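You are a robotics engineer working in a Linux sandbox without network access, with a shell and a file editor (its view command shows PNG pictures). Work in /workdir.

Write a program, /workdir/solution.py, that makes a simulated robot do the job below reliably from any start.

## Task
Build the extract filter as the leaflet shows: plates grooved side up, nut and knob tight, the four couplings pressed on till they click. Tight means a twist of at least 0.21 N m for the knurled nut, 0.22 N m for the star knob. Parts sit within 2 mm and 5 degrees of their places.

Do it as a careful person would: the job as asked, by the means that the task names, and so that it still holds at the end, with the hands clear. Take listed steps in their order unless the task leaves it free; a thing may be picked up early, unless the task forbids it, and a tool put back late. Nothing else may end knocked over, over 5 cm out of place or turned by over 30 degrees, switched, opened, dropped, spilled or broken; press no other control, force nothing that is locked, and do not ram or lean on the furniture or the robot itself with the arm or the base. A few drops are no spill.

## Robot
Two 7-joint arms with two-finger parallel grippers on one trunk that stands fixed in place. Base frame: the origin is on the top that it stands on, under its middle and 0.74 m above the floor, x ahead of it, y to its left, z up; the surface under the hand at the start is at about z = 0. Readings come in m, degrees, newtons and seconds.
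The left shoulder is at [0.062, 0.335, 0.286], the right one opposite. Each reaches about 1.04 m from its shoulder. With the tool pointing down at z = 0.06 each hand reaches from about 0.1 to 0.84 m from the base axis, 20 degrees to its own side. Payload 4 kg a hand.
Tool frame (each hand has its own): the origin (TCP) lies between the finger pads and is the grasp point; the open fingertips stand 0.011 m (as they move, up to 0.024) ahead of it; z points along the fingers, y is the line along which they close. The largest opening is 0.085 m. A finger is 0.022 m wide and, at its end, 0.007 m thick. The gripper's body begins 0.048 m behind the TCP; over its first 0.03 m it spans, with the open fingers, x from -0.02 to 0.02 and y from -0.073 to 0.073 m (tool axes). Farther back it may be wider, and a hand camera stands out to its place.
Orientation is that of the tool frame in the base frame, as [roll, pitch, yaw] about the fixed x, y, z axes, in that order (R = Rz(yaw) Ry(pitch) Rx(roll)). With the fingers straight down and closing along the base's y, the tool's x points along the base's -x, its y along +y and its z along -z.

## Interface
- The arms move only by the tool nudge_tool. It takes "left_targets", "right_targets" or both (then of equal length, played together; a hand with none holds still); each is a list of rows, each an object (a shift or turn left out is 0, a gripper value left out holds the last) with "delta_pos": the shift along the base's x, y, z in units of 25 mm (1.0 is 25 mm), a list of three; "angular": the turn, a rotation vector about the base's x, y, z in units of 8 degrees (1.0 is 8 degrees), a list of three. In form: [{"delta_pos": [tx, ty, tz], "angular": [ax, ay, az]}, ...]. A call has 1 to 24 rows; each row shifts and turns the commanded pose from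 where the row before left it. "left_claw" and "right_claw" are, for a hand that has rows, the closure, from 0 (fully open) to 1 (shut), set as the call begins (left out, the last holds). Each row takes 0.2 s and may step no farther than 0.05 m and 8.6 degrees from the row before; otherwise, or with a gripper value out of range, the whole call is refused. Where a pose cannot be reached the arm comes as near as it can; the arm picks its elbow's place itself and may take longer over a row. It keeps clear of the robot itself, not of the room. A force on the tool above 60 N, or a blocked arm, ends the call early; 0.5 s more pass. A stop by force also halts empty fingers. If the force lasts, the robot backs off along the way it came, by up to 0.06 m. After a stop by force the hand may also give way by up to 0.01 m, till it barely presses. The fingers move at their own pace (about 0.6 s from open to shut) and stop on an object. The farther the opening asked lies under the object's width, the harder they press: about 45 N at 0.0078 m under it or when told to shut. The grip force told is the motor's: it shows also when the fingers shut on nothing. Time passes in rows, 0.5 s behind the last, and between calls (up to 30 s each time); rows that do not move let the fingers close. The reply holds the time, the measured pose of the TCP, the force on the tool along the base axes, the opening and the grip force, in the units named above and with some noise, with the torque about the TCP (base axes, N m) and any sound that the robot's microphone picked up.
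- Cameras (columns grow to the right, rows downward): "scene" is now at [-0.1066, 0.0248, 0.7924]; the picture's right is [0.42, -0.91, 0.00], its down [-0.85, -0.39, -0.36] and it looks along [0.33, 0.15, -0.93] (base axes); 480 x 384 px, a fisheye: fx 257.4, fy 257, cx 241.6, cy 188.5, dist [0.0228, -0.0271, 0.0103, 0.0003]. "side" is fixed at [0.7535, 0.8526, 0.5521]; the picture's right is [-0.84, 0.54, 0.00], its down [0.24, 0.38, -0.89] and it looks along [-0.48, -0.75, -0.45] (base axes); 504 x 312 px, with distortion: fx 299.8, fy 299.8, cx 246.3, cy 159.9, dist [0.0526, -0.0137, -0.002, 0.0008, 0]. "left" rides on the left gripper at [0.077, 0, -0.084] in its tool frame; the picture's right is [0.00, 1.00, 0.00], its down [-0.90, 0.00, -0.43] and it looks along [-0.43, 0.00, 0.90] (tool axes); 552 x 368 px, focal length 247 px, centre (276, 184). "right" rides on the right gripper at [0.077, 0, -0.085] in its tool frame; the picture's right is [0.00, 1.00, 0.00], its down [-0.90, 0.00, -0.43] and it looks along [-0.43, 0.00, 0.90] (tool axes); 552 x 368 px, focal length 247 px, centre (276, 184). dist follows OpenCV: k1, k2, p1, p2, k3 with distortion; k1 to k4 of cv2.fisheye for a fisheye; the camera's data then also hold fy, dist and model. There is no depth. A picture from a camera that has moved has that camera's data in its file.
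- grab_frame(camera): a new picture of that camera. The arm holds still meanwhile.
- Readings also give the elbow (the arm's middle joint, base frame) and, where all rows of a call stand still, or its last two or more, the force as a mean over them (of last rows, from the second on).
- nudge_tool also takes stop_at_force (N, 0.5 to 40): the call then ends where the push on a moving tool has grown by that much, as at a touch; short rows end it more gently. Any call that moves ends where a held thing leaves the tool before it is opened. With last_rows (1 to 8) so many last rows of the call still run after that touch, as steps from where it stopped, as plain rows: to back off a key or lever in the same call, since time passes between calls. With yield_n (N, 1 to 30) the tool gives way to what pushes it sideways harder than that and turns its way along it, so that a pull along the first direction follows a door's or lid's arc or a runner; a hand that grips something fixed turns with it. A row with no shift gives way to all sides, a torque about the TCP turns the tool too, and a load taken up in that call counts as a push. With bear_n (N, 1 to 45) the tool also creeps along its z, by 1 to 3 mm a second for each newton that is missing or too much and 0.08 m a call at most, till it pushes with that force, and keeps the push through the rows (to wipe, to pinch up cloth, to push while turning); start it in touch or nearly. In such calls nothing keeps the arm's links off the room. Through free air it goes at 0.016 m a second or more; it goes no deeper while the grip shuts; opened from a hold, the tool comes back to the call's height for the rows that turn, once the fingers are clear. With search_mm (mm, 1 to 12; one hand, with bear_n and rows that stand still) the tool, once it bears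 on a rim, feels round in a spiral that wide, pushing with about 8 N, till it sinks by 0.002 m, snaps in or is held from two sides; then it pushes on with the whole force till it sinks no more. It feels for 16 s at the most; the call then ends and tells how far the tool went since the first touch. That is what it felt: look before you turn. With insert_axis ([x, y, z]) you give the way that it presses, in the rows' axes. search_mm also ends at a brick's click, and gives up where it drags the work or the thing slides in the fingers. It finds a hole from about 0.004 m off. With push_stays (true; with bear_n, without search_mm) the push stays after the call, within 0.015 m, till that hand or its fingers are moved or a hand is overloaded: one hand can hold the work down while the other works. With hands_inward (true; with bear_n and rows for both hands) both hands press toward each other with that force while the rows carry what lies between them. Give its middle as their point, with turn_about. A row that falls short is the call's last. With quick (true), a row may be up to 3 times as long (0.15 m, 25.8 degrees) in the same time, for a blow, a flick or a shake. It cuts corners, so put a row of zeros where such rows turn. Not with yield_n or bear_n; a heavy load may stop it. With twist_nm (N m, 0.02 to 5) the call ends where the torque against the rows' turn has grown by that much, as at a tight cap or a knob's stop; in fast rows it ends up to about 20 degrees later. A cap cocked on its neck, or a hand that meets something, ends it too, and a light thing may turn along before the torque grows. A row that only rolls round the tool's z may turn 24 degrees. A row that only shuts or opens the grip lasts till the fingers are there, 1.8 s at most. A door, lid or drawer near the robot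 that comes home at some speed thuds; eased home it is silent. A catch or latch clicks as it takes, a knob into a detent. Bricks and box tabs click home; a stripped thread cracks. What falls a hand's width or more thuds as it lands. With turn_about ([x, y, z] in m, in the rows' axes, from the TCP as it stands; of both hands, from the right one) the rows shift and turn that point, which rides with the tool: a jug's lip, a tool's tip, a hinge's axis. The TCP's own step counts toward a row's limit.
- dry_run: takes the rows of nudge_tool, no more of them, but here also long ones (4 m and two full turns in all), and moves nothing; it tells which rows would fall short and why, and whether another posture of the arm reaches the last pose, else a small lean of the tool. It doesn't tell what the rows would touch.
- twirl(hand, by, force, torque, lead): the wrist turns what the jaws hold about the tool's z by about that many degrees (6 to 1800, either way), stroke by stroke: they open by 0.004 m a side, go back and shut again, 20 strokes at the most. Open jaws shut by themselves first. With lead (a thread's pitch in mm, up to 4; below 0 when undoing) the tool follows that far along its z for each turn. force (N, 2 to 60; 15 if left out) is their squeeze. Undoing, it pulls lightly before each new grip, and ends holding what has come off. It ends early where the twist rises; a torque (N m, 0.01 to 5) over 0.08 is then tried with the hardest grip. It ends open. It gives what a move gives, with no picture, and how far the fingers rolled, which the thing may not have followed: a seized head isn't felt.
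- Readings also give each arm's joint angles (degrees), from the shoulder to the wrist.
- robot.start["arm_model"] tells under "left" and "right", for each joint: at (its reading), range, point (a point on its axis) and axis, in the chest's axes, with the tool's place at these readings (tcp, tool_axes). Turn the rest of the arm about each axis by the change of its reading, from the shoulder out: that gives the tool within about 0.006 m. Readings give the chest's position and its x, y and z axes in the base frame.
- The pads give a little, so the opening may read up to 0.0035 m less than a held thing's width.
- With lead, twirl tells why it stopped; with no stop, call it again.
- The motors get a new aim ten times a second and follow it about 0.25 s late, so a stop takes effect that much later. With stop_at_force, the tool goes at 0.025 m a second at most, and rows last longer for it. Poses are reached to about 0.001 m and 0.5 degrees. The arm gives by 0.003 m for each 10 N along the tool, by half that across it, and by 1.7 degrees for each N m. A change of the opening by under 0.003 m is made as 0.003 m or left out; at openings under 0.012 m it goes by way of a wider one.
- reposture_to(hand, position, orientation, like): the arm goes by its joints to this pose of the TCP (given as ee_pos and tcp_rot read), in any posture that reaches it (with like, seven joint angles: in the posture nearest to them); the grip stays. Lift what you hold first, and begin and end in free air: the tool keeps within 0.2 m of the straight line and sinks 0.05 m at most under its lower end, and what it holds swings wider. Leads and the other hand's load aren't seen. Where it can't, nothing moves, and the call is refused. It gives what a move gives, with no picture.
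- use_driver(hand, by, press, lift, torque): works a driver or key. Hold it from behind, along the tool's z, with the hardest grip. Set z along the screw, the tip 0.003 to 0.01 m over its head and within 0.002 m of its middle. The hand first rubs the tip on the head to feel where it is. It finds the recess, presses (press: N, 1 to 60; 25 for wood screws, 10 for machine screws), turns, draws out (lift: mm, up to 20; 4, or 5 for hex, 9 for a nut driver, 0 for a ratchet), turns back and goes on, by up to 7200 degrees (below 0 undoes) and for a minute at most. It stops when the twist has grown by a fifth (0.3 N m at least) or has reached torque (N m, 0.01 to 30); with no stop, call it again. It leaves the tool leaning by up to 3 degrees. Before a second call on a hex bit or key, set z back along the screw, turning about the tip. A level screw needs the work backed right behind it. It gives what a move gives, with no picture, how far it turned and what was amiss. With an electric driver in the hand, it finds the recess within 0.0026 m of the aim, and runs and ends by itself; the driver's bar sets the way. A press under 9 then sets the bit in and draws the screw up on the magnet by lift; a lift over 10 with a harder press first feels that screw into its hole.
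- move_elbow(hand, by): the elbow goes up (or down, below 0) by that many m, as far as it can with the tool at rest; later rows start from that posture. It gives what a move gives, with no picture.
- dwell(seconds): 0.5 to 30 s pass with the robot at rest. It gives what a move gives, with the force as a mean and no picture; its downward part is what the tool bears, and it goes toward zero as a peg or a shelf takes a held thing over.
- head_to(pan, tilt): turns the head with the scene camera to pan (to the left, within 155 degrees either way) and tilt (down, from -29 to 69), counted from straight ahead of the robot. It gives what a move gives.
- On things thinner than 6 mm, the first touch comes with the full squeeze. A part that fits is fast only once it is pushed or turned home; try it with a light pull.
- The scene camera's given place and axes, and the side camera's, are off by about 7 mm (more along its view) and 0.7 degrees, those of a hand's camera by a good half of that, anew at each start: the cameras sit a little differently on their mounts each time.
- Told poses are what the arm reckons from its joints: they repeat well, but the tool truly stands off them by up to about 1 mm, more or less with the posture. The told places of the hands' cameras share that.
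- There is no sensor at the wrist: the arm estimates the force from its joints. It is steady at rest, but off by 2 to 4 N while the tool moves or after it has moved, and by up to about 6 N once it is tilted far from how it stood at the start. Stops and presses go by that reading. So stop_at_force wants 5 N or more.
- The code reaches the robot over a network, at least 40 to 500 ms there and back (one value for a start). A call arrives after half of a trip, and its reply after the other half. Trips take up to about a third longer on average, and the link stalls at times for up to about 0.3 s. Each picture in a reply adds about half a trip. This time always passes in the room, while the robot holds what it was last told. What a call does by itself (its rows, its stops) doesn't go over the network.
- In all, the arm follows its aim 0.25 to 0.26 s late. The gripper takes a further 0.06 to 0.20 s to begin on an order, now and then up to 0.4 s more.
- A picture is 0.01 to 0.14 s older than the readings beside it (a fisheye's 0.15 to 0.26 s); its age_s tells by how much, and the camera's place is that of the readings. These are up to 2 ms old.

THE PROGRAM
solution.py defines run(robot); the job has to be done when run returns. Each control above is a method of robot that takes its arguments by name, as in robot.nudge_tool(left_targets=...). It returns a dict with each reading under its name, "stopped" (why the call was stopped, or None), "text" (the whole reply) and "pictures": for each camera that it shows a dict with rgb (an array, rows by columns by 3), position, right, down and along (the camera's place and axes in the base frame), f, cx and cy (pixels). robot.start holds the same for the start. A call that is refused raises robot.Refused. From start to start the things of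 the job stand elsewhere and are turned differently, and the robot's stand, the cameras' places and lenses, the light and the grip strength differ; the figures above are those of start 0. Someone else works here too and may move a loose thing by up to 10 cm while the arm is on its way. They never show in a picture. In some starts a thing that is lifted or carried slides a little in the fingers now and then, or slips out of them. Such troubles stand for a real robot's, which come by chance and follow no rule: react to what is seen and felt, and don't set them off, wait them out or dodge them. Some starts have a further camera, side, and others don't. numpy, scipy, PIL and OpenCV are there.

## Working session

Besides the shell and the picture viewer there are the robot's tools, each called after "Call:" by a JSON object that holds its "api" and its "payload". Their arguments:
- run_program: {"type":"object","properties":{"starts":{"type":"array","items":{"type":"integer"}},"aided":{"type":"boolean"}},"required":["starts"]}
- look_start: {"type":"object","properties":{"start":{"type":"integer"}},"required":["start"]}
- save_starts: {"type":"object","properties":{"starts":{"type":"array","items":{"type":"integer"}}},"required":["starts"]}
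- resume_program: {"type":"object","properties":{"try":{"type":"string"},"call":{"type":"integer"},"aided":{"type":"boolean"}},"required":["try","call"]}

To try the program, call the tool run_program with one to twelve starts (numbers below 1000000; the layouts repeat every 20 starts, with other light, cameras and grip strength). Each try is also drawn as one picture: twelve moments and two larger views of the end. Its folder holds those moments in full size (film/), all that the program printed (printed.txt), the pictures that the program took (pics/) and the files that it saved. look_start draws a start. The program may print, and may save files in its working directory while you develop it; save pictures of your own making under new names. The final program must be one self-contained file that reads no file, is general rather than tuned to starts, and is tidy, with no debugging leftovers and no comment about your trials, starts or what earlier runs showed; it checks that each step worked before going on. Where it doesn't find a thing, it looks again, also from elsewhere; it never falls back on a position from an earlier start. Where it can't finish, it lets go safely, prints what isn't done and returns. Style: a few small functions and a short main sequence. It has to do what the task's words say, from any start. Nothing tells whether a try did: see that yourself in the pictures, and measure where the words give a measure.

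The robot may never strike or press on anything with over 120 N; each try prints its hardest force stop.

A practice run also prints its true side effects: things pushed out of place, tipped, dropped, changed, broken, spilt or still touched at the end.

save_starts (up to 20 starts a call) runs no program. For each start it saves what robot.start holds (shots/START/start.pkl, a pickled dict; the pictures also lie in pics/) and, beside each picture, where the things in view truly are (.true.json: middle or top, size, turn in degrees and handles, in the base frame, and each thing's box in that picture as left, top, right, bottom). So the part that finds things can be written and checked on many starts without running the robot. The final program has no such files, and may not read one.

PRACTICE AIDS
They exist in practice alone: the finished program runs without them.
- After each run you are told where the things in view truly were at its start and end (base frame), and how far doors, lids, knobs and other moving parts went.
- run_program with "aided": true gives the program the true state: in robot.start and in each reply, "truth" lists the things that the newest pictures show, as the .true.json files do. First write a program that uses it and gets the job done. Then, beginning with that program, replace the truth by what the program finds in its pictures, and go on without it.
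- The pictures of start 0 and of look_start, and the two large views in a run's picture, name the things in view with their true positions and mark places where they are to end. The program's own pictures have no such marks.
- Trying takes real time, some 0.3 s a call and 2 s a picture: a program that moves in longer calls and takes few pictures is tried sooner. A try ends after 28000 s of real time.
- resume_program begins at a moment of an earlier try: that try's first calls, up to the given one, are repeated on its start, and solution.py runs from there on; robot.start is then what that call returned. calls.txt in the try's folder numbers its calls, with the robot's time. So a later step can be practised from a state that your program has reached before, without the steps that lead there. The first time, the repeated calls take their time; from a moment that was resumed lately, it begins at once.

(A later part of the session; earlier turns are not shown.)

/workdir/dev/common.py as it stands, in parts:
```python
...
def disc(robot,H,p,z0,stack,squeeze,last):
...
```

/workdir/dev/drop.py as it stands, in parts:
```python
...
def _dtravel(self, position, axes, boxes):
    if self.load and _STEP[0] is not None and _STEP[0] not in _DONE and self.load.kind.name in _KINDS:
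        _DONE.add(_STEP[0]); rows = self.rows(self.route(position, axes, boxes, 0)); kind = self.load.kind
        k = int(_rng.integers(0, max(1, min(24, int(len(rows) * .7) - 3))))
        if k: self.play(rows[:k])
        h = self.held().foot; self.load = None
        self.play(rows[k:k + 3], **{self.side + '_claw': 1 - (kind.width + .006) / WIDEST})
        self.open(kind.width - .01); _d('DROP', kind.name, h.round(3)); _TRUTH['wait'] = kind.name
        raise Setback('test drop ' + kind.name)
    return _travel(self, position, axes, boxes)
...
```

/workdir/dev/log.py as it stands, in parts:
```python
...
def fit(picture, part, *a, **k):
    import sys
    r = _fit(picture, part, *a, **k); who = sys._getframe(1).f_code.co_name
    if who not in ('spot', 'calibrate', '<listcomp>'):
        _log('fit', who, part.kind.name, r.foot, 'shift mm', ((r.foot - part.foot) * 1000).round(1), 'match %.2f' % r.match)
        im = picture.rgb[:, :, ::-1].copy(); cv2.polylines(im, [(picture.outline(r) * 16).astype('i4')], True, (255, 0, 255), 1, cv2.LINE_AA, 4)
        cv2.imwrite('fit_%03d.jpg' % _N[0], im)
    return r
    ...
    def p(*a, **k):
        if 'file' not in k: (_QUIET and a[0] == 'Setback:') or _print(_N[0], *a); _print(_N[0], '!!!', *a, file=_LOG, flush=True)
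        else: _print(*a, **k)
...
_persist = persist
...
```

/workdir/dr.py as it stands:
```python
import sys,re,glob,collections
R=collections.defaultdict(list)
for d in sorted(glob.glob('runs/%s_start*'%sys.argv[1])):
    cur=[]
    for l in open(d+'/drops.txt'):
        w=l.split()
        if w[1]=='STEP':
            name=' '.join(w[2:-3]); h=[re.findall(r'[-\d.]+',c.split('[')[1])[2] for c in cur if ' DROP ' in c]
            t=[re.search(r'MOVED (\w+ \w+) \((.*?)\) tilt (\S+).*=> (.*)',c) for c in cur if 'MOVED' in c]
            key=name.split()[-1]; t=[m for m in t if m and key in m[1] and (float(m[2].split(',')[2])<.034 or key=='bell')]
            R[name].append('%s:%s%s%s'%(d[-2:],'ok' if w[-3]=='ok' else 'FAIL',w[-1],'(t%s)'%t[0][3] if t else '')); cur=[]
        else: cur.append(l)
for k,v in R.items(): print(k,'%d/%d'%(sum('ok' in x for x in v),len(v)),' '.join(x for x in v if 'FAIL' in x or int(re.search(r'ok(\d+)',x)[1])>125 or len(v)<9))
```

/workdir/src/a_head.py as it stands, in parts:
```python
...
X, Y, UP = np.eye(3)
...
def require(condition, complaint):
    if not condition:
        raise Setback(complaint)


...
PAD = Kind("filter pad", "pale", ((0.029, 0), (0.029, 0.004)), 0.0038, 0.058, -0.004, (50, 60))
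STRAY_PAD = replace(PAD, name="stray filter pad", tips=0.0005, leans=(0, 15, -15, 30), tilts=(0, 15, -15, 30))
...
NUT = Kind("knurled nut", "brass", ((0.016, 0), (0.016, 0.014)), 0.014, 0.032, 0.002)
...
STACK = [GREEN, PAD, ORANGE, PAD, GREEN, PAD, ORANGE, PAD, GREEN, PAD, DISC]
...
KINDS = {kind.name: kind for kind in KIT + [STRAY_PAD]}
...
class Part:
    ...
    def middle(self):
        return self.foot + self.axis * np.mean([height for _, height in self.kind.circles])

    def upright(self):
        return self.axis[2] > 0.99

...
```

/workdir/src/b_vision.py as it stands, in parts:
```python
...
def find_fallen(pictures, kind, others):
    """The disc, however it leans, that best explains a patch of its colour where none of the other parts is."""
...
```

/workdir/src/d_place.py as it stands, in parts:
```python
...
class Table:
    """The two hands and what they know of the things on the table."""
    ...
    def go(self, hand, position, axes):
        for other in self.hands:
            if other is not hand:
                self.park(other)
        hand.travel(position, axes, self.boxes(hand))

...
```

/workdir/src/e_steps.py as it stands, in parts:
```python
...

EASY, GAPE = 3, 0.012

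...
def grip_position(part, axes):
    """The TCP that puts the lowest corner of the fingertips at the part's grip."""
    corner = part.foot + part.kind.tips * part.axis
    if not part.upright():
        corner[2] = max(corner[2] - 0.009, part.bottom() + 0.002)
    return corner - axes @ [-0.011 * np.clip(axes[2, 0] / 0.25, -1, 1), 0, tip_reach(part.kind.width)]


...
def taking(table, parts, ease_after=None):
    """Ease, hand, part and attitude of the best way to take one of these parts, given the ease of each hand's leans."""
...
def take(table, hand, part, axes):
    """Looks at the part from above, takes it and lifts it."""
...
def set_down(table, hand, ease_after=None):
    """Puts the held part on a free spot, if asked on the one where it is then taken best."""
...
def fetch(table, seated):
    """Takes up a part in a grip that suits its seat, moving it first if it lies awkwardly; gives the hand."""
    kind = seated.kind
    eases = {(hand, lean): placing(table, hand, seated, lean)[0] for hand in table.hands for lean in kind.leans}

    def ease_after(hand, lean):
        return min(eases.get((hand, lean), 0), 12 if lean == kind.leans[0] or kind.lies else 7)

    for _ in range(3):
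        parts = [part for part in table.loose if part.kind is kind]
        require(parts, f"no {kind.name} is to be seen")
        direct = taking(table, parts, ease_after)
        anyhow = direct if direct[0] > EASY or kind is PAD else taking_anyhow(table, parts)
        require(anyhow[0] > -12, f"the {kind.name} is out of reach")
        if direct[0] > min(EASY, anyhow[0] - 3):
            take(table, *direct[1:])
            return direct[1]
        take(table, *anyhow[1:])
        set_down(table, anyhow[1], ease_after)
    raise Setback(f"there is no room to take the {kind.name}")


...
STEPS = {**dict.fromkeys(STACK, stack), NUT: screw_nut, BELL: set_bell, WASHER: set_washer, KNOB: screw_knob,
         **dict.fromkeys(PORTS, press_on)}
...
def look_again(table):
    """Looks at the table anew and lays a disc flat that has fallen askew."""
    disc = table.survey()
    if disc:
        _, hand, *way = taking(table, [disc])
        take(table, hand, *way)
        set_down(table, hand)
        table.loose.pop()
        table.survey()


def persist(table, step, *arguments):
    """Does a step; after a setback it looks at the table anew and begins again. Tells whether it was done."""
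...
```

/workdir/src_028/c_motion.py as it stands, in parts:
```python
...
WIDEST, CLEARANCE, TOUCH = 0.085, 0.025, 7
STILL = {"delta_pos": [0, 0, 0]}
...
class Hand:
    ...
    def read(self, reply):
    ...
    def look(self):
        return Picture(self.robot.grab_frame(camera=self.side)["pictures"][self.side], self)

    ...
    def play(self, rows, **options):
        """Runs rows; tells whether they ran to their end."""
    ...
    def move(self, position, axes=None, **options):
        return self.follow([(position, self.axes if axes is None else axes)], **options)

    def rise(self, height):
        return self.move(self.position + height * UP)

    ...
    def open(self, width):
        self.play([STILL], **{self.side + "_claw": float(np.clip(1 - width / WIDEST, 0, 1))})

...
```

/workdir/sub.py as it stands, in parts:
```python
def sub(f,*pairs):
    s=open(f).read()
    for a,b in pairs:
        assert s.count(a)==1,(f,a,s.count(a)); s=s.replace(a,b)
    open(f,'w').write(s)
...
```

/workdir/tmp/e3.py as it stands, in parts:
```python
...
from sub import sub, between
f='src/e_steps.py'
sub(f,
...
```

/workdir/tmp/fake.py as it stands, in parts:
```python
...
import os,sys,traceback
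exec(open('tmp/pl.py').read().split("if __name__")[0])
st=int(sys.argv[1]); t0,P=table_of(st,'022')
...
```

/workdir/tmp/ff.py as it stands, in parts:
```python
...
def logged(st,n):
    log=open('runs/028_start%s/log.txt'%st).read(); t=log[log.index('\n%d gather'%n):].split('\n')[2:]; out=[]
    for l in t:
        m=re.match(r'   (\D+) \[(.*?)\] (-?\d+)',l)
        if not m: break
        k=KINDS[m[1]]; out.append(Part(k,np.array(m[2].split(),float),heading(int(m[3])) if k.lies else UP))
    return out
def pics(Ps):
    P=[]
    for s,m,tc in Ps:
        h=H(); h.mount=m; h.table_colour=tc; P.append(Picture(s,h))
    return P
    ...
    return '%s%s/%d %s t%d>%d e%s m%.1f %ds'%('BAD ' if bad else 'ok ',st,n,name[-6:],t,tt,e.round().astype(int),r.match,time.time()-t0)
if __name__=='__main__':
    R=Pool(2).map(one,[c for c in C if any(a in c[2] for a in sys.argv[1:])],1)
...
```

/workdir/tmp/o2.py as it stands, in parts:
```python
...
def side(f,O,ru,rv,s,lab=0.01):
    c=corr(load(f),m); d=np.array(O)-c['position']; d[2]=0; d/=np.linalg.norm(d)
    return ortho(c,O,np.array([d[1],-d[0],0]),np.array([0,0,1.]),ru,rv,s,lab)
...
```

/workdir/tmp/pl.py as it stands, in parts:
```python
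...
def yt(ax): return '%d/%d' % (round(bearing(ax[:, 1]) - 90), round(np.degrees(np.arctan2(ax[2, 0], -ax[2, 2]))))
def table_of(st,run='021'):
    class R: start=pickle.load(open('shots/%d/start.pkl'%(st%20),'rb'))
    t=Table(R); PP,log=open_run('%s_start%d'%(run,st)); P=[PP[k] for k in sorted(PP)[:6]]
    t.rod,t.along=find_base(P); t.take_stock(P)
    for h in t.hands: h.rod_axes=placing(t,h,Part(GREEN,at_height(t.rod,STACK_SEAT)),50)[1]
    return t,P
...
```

```bash
cd /workdir; python3 - <<'E'
from sub import *
sub('src/e_steps.py',('''        _, hand, *way = taking(table, [disc])
        take(table, hand, *way)
        set_down(table, hand)
        table.loose.pop()
''','''        ease, hand, *way = taking(table, [disc])
        require(ease > OUT_OF_REACH, f"the fallen {disc.kind.name} is out of reach")
        take(table, hand, *way)
        set_down(table, hand)
'''),('EASY, GAPE = 3, 0.012','EASY, OUT_OF_REACH, GAPE = 3, -12, 0.012'),('anyhow[0] > -12','anyhow[0] > OUT_OF_REACH'))
sub('dev/drop.py',("max(1, min(24, int(len(rows) * .7) - 3))","max(1, min(_KMAX, int(len(rows) * .7) - 3))"))
E
cat > dev/padtest.py <<'E'
_KMAX = 10; _KINDS = {PAD.name}
def _main(robot):
    table = Table(robot); _persist(table, Table.get_bearings); out = open('flat.txt', 'w')
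    try:
        _, hand, *way = taking(table, [p for p in table.loose if p.kind is PAD]); take(table, hand, *way); set_down(table, hand)
        part = replace(table.loose.pop(), kind=STRAY_PAD); part.foot[2] = 0
        for tilt in (15, 30, -15, 40, 0):
            ease, hand, _, axes = taking(table, [replace(part, kind=replace(STRAY_PAD, tilts=(tilt,)))], lambda h, l: 20)
            if ease < 2: continue
            hand.open(.07); table.go(hand, grip_position(part, axes) + 0.07 * UP, axes)
            for dz in (0, .0007, -.0007, 0):
                hand.open(.07); hand.move(grip_position(part, axes) + 0.04 * UP, axes, stop_at_force=TOUCH)
                part = fit(hand.look(), part, 0.02); require(part.match > .45, 'lost'); p = grip_position(part, axes) + dz * UP
                hand.move(p, axes, stop_at_force=TOUCH); e = (hand.position - p)[2] * 1000; hand.open(.048); s = '%.0f/%.0f' % (hand.opening * 1000, hand.squeeze)
                hand.rise(.02); hand.play([STILL] * 10); print(tilt, '%.1f' % (dz * 1000 + e), s, '%.0f/%.0f' % (hand.opening * 1000, hand.squeeze), file=out, flush=True)
                hand.move(p + .002 * UP, stop_at_force=TOUCH)
            hand.open(.07); hand.rise(.08)
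        table.loose.append(part)
    except Setback as e: print('SETBACK', e, file=out, flush=True)
    while table.to_do[0] is not NUT:
        persist(table, STEPS[table.to_do[0]], table.to_do[0]); table.to_do.pop(0)
    persist(table, clear_hands)
_run = _main
E
./build.sh dev/log.py; python3 tmp/fake.py 30; ./build.sh dev/log.py dev/drop.py dev/padtest.py; python3 - <<'E'
exec(open('tmp/ff.py').read().split("if __name__")[0])
# look_again's planning on the saved leaning cases
exec(open('tmp/pl.py').read().split("if __name__")[0])
T={}
for st,n,name,c,t,Ps in C:
    k=KINDS[name]
    if k in STACK and 8<t<172:
        if st not in T: T[st]=table_of(int(st),'028')[0]
        tb=T[st]; tb.loose=[p for p in logged(st,n) if np.linalg.norm((p.middle()-c)[:2])>.02]
        d=find_fallen(pics(Ps),k,tb.loose)
        if d and not d.upright():
            w=taking(tb,[replace(d,kind=replace(k,yaws=(0,20,-20,180,160,-160)))]); print('%s/%d:%s%d(%s)'%(st,n,w[1].side[0],w[0],yt(w[3])),end=' ')
        else: print('%s/%d:%s'%(st,n,'flat' if d else 'none'),end=' ')
E
```

```text
1189 solution.py
30 ok 403 calls 0 log errors
1262 solution.py
28/107:r14(-196/0) 28/245:l9(-21/0) 28/457:l9(-213/-30) 31/172:r12(-41/0) 31/216:r12(-130/0) 31/467:l11(-199/-15) 31/1140:r12(-36/0) 33/168:l9(-101/-30) 33/339:l8(-102/-30) 33/376:l11(-76/-15) 33/653:r14(-189/0) 34/180:none 36/171:l8(-75/-30) 36/300:l9(-250/-30) 37/218:r15(-102/0) 37/353:r14(-141/0) 37/353:r15(-96/0) 37/501:r11(-103/0) 37/656:l15(57/0) 37/738:r11(-152/-15) 37/738:r11(-184/-15) 37/1183:r11(-152/-15) 39/160:r13(-38/0) 39/962:r11(-48/0) 39/962:r11(-48/0) 
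```

Call:
{"api": "run_program", "payload": {"starts": [28,33,39,31,24,22], "aided": true}}

```text
start 28: the simulator could not run this start; take another

start 33: the simulator could not run this start; take another

start 39: the simulator could not run this start; take another

start 31: the simulator could not run this start; take another

start 24: the simulator could not run this start; take another

start 22: the simulator could not run this start; take another
```

```bash
cd /workdir; ls runs | tail -8; df -h . | tail -1; du -sh runs; cd tmp; python3 -c "exec(open('../solution.py').read()); print('loads')"
```

```text
028_start28
028_start31
028_start33
028_start34
028_start35
028_start36
028_start37
028_start39
/dev/vda        252G  5.1G   77G   7% /
3.1G	runs
loads
```

Call:
{"api": "run_program", "payload": {"starts": [48,53,59,51,44,42], "aided": true}}

```text
start 48: the program ran to its end; ended at 1511 s after 714 calls; force stops 0; side effects: none; picture: runs/030_start48/film.png
truly, at the start (base frame, m): outlet plate middle [0.454, -0.5, 0.005], turned -71.0 degrees; filter pad middle [0.221, 0.439, 0.019], turned -88.0 degrees; inlet plate middle [0.163, -0.265, 0.005], turned -151.0 degrees; filter pad middle [0.224, 0.351, 0.019], turned -88.0 degrees; outlet plate middle [0.2, -0.007, 0.005], turned 89.0 degrees; filter pad middle [0.227, 0.263, 0.019], turned -88.0 degrees; inlet plate middle [0.346, -0.482, 0.005], turned -59.0 degrees; filter pad middle [0.302, 0.398, 0.019], turned -88.0 degrees; outlet plate middle [0.357, -0.281, 0.005], turned -46.0 degrees; filter pad middle [0.306, 0.31, 0.019], turned -88.0 degrees; pressure disc middle [0.5, -0.372, 0.005], turned 119.0 degrees; filter bell middle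 [0.406, 0.015, 0.068], turned -179.0 degrees; sealing washer middle [0.318, -0.369, 0.004], turned 175.0 degrees; knurled nut middle [0.242, -0.306, 0.007], turned -173.0 degrees; star knob middle [0.234, -0.409, 0.013], turned 136.0 degrees; inlet tail middle [0.158, 0.07, 0.011], turned -152.0 degrees
truly, at the end (base frame, m): outlet plate middle [0.29, 0.01, 0.041], turned -22.0 degrees; filter pad middle [0.29, 0.011, 0.062], turned 84.0 degrees; inlet plate middle [0.289, 0.01, 0.055], turned 98.0 degrees; filter pad middle [0.29, 0.009, 0.103], turned 176.0 degrees; outlet plate middle [0.29, 0.01, 0.096], turned 79.0 degrees; filter pad middle [0.29, 0.01, 0.075], turned -153.0 degrees; inlet plate middle [0.289, 0.01, 0.082], turned 5.0 degrees; filter pad middle [0.289, 0.01, 0.089], turned 64.0 degrees; outlet plate middle [0.289, 0.01, 0.069], turned 154.0 degrees; filter pad middle [0.29, 0.01, 0.048], turned 69.0 degrees; pressure disc middle [0.29, 0.01, 0.11], turned 134.0 degrees; filter bell middle [0.406, 0.015, 0.068], turned -179.0 degrees; sealing washer middle [0.318, -0.369, 0.004], turned 175.0 degrees; knurled nut middle [0.242, -0.306, 0.007], turned -173.0 degrees; star knob middle [0.234, -0.409, 0.013], turned 136.0 degrees; inlet tail middle [0.158, 0.07, 0.011], turned -152.0 degrees

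start 53: the program ran to its end; ended at 1367 s after 702 calls; force stops 0; side effects: none; picture: runs/030_start53/film.png
truly, at the start (base frame, m): outlet plate middle [0.094, 0.076, 0.005], turned -36.0 degrees; filter pad middle [0.202, 0.604, 0.019], turned -88.0 degrees; inlet plate middle [0.263, -0.286, 0.005], turned 142.0 degrees; filter pad middle [0.205, 0.517, 0.019], turned -88.0 degrees; outlet plate middle [0.131, -0.051, 0.005], turned -27.0 degrees; filter pad middle [0.208, 0.429, 0.019], turned -88.0 degrees; inlet plate middle [0.232, -0.062, 0.005], turned 13.0 degrees; filter pad middle [0.284, 0.563, 0.019], turned -88.0 degrees; outlet plate middle [0.354, -0.161, 0.005], turned -47.0 degrees; filter pad middle [0.287, 0.475, 0.019], turned -88.0 degrees; pressure disc middle [0.183, -0.149, 0.005], turned 2.0 degrees; filter bell middle [0.351, -0.036, 0.068], turned -124.0 degrees; sealing washer middle [0.388, 0.057, 0.004], turned -65.0 degrees; knurled nut middle [0.54, -0.126, 0.007], turned 12.0 degrees; star knob middle [0.472, -0.231, 0.013], turned 81.0 degrees; inlet tail middle [0.272, 0.345, 0.011], turned -83.0 degrees
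truly, at the end (base frame, m): outlet plate middle [0.241, 0.16, 0.041], turned -116.0 degrees; filter pad middle [0.24, 0.16, 0.089], turned -178.0 degrees; inlet plate middle [0.239, 0.16, 0.082], turned 10.0 degrees; filter pad middle [0.241, 0.16, 0.062], turned -36.0 degrees; outlet plate middle [0.239, 0.16, 0.096], turned -109.0 degrees; filter pad middle [0.24, 0.16, 0.103], turned 15.0 degrees; inlet plate middle [0.241, 0.16, 0.055], turned -117.0 degrees; filter pad middle [0.24, 0.16, 0.075], turned 135.0 degrees; outlet plate middle [0.241, 0.16, 0.069], turned -28.0 degrees; filter pad middle [0.24, 0.16, 0.048], turned -36.0 degrees; pressure disc middle [0.24, 0.159, 0.11], turned -98.0 degrees; filter bell middle [0.351, -0.036, 0.068], turned -124.0 degrees; sealing washer middle [0.388, 0.057, 0.004], turned -65.0 degrees; knurled nut middle [0.54, -0.126, 0.007], turned 12.0 degrees; star knob middle [0.472, -0.231, 0.013], turned 81.0 degrees; inlet tail middle [0.272, 0.345, 0.011], turned -83.0 degrees

start 59: the program ran to its end; ended at 1720 s after 925 calls; force stops 0; side effects: none; picture: runs/030_start59/film.png
truly, at the start (base frame, m): outlet plate middle [0.189, -0.199, 0.005], turned 171.0 degrees; filter pad middle [0.234, 0.376, 0.019], turned -89.0 degrees; inlet plate middle [0.4, -0.125, 0.005], turned 108.0 degrees; filter pad middle [0.235, 0.288, 0.019], turned -89.0 degrees; outlet plate middle [0.308, -0.397, 0.005], turned -141.0 degrees; filter pad middle [0.236, 0.2, 0.019], turned -89.0 degrees; inlet plate middle [0.443, -0.399, 0.005], turned 51.0 degrees; filter pad middle [0.314, 0.333, 0.019], turned -89.0 degrees; outlet plate middle [0.136, -0.072, 0.005], turned 92.0 degrees; filter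 pad middle [0.315, 0.245, 0.019], turned -89.0 degrees; pressure disc middle [0.539, -0.362, 0.005], turned -22.0 degrees; filter bell middle [0.351, -0.241, 0.068], turned -166.0 degrees; sealing washer middle [0.388, -0.324, 0.004], turned 29.0 degrees; knurled nut middle [0.421, -0.005, 0.007], turned 161.0 degrees; star knob middle [0.126, -0.418, 0.013], turned -139.0 degrees; inlet tail middle [0.065, 0.141, 0.011], turned -32.0 degrees
truly, at the end (base frame, m): outlet plate middle [0.291, 0.01, 0.069], turned -180.0 degrees; filter pad middle [0.29, 0.01, 0.062], turned -78.0 degrees; inlet plate middle [0.29, 0.01, 0.055], turned -13.0 degrees; filter pad middle [0.29, 0.01, 0.048], turned -89.0 degrees; outlet plate middle [0.29, 0.01, 0.096], turned 106.0 degrees; filter pad middle [0.29, 0.01, 0.089], turned -125.0 degrees; inlet plate middle [0.291, 0.01, 0.082], turned -59.0 degrees; filter pad middle [0.29, 0.01, 0.075], turned 146.0 degrees; outlet plate middle [0.29, 0.01, 0.041], turned -18.0 degrees; filter pad middle [0.353, 0.143, 0.018], turned -95.0 degrees; pressure disc middle [0.291, 0.01, 0.106], turned -163.0 degrees; filter bell middle [0.351, -0.241, 0.068], turned -166.0 degrees; sealing washer middle [0.388, -0.324, 0.004], turned 29.0 degrees; knurled nut middle [0.421, -0.005, 0.007], turned 161.0 degrees; star knob middle [0.126, -0.418, 0.013], turned -139.0 degrees; inlet tail middle [0.065, 0.141, 0.011], turned -32.0 degrees

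start 51: the program ran to its end; ended at 1062 s after 594 calls; force stops 0; side effects: none; picture: runs/030_start51/film.png
truly, at the start (base frame, m): outlet plate middle [0.2, -0.473, 0.005], turned 57.0 degrees; filter pad middle [0.288, 0.411, 0.019], turned -102.0 degrees; inlet plate middle [0.374, -0.006, 0.005], turned -100.0 degrees; filter pad middle [0.269, 0.325, 0.019], turned -102.0 degrees; outlet plate middle [0.515, -0.263, 0.005], turned 56.0 degrees; filter pad middle [0.25, 0.239, 0.019], turned -102.0 degrees; inlet plate middle [0.386, -0.41, 0.005], turned 170.0 degrees; filter pad middle [0.356, 0.352, 0.019], turned -102.0 degrees; outlet plate middle [0.158, -0.341, 0.005], turned 64.0 degrees; filter pad middle [0.338, 0.266, 0.019], turned -102.0 degrees; pressure disc middle [0.298, -0.203, 0.005], turned 143.0 degrees; filter bell middle [0.159, -0.015, 0.068], turned -66.0 degrees; sealing washer middle [0.323, -0.306, 0.004], turned 119.0 degrees; knurled nut middle [0.397, -0.234, 0.007], turned 98.0 degrees; star knob middle [0.111, -0.239, 0.013], turned 43.0 degrees; inlet tail middle [0.56, 0.427, 0.011], turned -12.0 degrees
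truly, at the end (base frame, m): outlet plate middle [0.29, 0.01, 0.096], turned 16.0 degrees; filter pad middle [0.29, 0.01, 0.062], turned -63.0 degrees; inlet plate middle [0.291, 0.01, 0.082], turned 128.0 degrees; filter pad middle [0.29, 0.01, 0.048], turned -79.0 degrees; filter pad middle [0.29, 0.01, 0.103], turned -76.0 degrees; inlet plate middle [0.291, 0.01, 0.055], turned 120.0 degrees; filter pad middle [0.29, 0.01, 0.089], turned -147.0 degrees; outlet plate middle [0.29, 0.01, 0.069], turned 64.0 degrees; filter pad middle [0.29, 0.01, 0.075], turned -168.0 degrees; pressure disc middle [0.29, 0.01, 0.11], turned 103.0 degrees; filter bell middle [0.159, -0.015, 0.068], turned -66.0 degrees; sealing washer middle [0.323, -0.306, 0.004], turned 119.0 degrees; knurled nut middle [0.397, -0.234, 0.007], turned 98.0 degrees; star knob middle [0.111, -0.239, 0.013], turned 43.0 degrees; inlet tail middle [0.56, 0.427, 0.011], turned -12.0 degrees; pressure gauge middle [0.356, 0.503, 0.021], turned 11.0 degrees

start 44: the program ran to its end; ended at 1421 s after 701 calls; force stops 0; side effects: none; picture: runs/030_start44/film.png
truly, at the start (base frame, m): outlet plate middle [0.201, 0.095, 0.005], turned -82.0 degrees; filter pad middle [0.309, 0.559, 0.019], turned -97.0 degrees; inlet plate middle [0.39, 0.065, 0.005], turned -127.0 degrees; filter pad middle [0.299, 0.471, 0.019], turned -97.0 degrees; outlet plate middle [0.117, 0.039, 0.005], turned 75.0 degrees; filter pad middle [0.289, 0.384, 0.019], turned -97.0 degrees; inlet plate middle [0.294, -0.085, 0.005], turned -85.0 degrees; filter pad middle [0.383, 0.506, 0.019], turned -97.0 degrees; outlet plate middle [0.391, -0.073, 0.005], turned -8.0 degrees; filter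 pad middle [0.373, 0.419, 0.019], turned -97.0 degrees; pressure disc middle [0.078, -0.164, 0.005], turned -136.0 degrees; filter bell middle [0.574, -0.292, 0.068], turned 62.0 degrees; sealing washer middle [0.365, -0.424, 0.004], turned 130.0 degrees; knurled nut middle [0.39, -0.182, 0.007], turned 117.0 degrees; star knob middle [0.461, -0.219, 0.013], turned 92.0 degrees; inlet tail middle [0.12, 0.245, 0.011], turned 177.0 degrees
truly, at the end (base frame, m): outlet plate middle [0.29, 0.11, 0.096], turned 149.0 degrees; filter pad middle [0.29, 0.109, 0.075], turned 103.0 degrees; inlet plate middle [0.29, 0.11, 0.055], turned -77.0 degrees; filter pad middle [0.29, 0.11, 0.062], turned -37.0 degrees; outlet plate middle [0.291, 0.11, 0.069], turned 53.0 degrees; filter pad middle [0.291, 0.11, 0.048], turned -62.0 degrees; inlet plate middle [0.291, 0.11, 0.082], turned -85.0 degrees; filter pad middle [0.29, 0.11, 0.089], turned -127.0 degrees; outlet plate middle [0.29, 0.11, 0.041], turned 10.0 degrees; filter pad middle [0.291, 0.11, 0.103], turned -109.0 degrees; pressure disc middle [0.29, 0.11, 0.11], turned 114.0 degrees; filter bell middle [0.574, -0.292, 0.068], turned 62.0 degrees; sealing washer middle [0.365, -0.424, 0.004], turned 130.0 degrees; knurled nut middle [0.39, -0.182, 0.007], turned 117.0 degrees; star knob middle [0.461, -0.219, 0.013], turned 92.0 degrees; inlet tail middle [0.12, 0.245, 0.011], turned 177.0 degrees

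start 42: the program ran to its end; ended at 1309 s after 624 calls; force stops 0; side effects: none; picture: runs/030_start42/film.png
truly, at the start (base frame, m): outlet plate middle [0.372, -0.152, 0.005], turned 148.0 degrees; filter pad middle [0.246, 0.433, 0.019], turned -90.0 degrees; inlet plate middle [0.252, -0.172, 0.005], turned 70.0 degrees; filter pad middle [0.246, 0.345, 0.019], turned -90.0 degrees; outlet plate middle [0.181, -0.347, 0.005], turned -48.0 degrees; filter pad middle [0.247, 0.257, 0.019], turned -90.0 degrees; inlet plate middle [0.195, -0.028, 0.005], turned 115.0 degrees; filter pad middle [0.326, 0.39, 0.019], turned -90.0 degrees; outlet plate middle [0.071, -0.097, 0.005], turned -175.0 degrees; filter pad middle [0.326, 0.302, 0.019], turned -90.0 degrees; pressure disc middle [0.386, -0.378, 0.005], turned -23.0 degrees; filter bell middle [0.388, -0.003, 0.068], turned -46.0 degrees; sealing washer middle [0.215, -0.262, 0.004], turned -171.0 degrees; knurled nut middle [0.288, -0.245, 0.007], turned -8.0 degrees; star knob middle [0.468, -0.47, 0.013], turned 107.0 degrees; inlet tail middle [0.554, 0.218, 0.011], turned -142.0 degrees
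truly, at the end (base frame, m): outlet plate middle [0.29, 0.01, 0.069], turned -43.0 degrees; filter pad middle [0.29, 0.01, 0.075], turned 64.0 degrees; inlet plate middle [0.291, 0.01, 0.082], turned -140.0 degrees; filter pad middle [0.29, 0.01, 0.062], turned 73.0 degrees; outlet plate middle [0.29, 0.01, 0.096], turned 162.0 degrees; filter pad middle [0.29, 0.01, 0.048], turned 45.0 degrees; inlet plate middle [0.29, 0.01, 0.055], turned 135.0 degrees; filter pad middle [0.291, 0.01, 0.089], turned 175.0 degrees; outlet plate middle [0.29, 0.011, 0.041], turned 85.0 degrees; filter pad middle [0.29, 0.01, 0.103], turned 152.0 degrees; pressure disc middle [0.29, 0.01, 0.11], turned 148.0 degrees; filter bell middle [0.388, -0.003, 0.068], turned -46.0 degrees; knurled nut middle [0.288, -0.245, 0.007], turned -8.0 degrees; star knob middle [0.468, -0.47, 0.013], turned 107.0 degrees; inlet tail middle [0.554, 0.218, 0.011], turned -142.0 degrees; pressure gauge middle [0.411, 0.098, 0.021], turned -100.0 degrees
```

```bash
cd /workdir; ls; ls runs | tail -20
```

```text
build.sh
crop.py
dev
dr.py
geo.py
lg.sh
lib0.py
log.txt
mont.py
old
pics
runs
sh.sh
shots
slip.py
solution.py
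src
src_021
src_022
src_028
start0
sub.py
tmp
026_start36
027_start23
027_start24
027_start28
027_start35
027_start36
028_start28
028_start31
028_start33
028_start34
028_start35
028_start36
028_start37
028_start39
030_start42
030_start44
030_start48
030_start51
030_start53
030_start59
```

```bash
cd /workdir; cat runs/030_start*/flat.txt | head -80; python3 dr.py 030 | tail -40
```

```text
15 0.2 56/46 56/46
15 0.6 56/51 56/52
15 -1.4 57/52 57/52
15 -0.5 56/52 56/52
30 0.3 57/52 57/52
SETBACK lost
15 0.5 57/42 57/42
15 0.9 57/42 57/42
15 -1.3 56/42 56/42
15 -0.4 57/42 57/42
30 -0.9 58/35 58/35
30 0.1 58/42 58/42
30 -1.0 58/37 58/38
30 -0.6 58/38 58/38
-15 0.2 56/43 56/42
-15 -0.2 56/42 56/42
-15 -0.9 56/42 56/42
-15 -0.4 56/42 56/42
40 0.1 57/42 57/42
40 0.7 57/42 57/43
40 -1.3 57/42 57/42
40 0.6 56/43 56/42
0 -0.4 57/42 57/42
0 -0.0 57/42 57/42
0 -1.5 56/42 56/42
0 -1.1 56/42 56/42
15 0.4 48/1 48/0
15 0.1 48/1 48/0
15 -1.0 57/56 57/56
15 -0.3 57/56 57/56
30 -0.5 58/48 58/48
30 0.7 49/1 48/0
30 -0.9 58/49 58/49
30 -0.4 58/56 58/56
-15 -0.6 57/46 57/46
-15 -0.4 57/56 57/56
-15 -0.8 57/56 57/56
-15 -1.1 57/56 57/56
40 0.2 58/46 58/46
40 0.2 58/46 58/46
40 -1.4 58/45 58/45
40 -0.2 58/56 58/56
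0 0.1 57/56 57/57
0 0.3 57/56 57/56
0 -1.4 57/47 57/46
0 -0.4 57/56 57/56
15 0.4 58/42 58/41
15 -0.2 58/50 58/50
15 -1.2 58/45 58/45
15 -0.9 58/41 58/41
30 -0.0 57/37 57/36
30 0.4 57/39 57/39
30 -1.1 57/38 57/38
30 -0.6 57/41 57/40
-15 -0.6 58/50 58/51
-15 0.6 58/41 58/40
-15 -0.8 57/41 57/40
-15 0.1 58/45 58/45
40 0.7 56/30 56/31
40 -0.3 56/31 56/31
40 -2.3 56/31 56/31
40 -1.2 56/31 56/31
15 -0.0 56/51 56/51
15 0.4 56/51 56/51
15 -0.8 57/51 57/50
15 -0.8 56/51 56/51
30 -0.1 57/52 57/51
30 0.4 57/49 57/49
30 -1.8 57/51 57/50
30 -1.2 57/51 57/51
-15 -0.0 58/42 58/42
-15 1.0 57/48 57/48
-15 -0.9 58/43 58/43
-15 -0.3 58/52 58/52
40 0.4 57/51 57/51
40 0.5 56/51 56/51
40 -1.2 57/51 57/51
40 -0.6 57/51 57/51
0 0.1 57/51 57/51
0 -0.4 57/51 57/51
green plate 18/18 
filter pad 29/30 59:FAIL211(t34)
orange plate 12/12 
pressure disc 6/6 42:ok23 44:ok25 48:ok21 51:ok26 53:ok24 59:ok27
```

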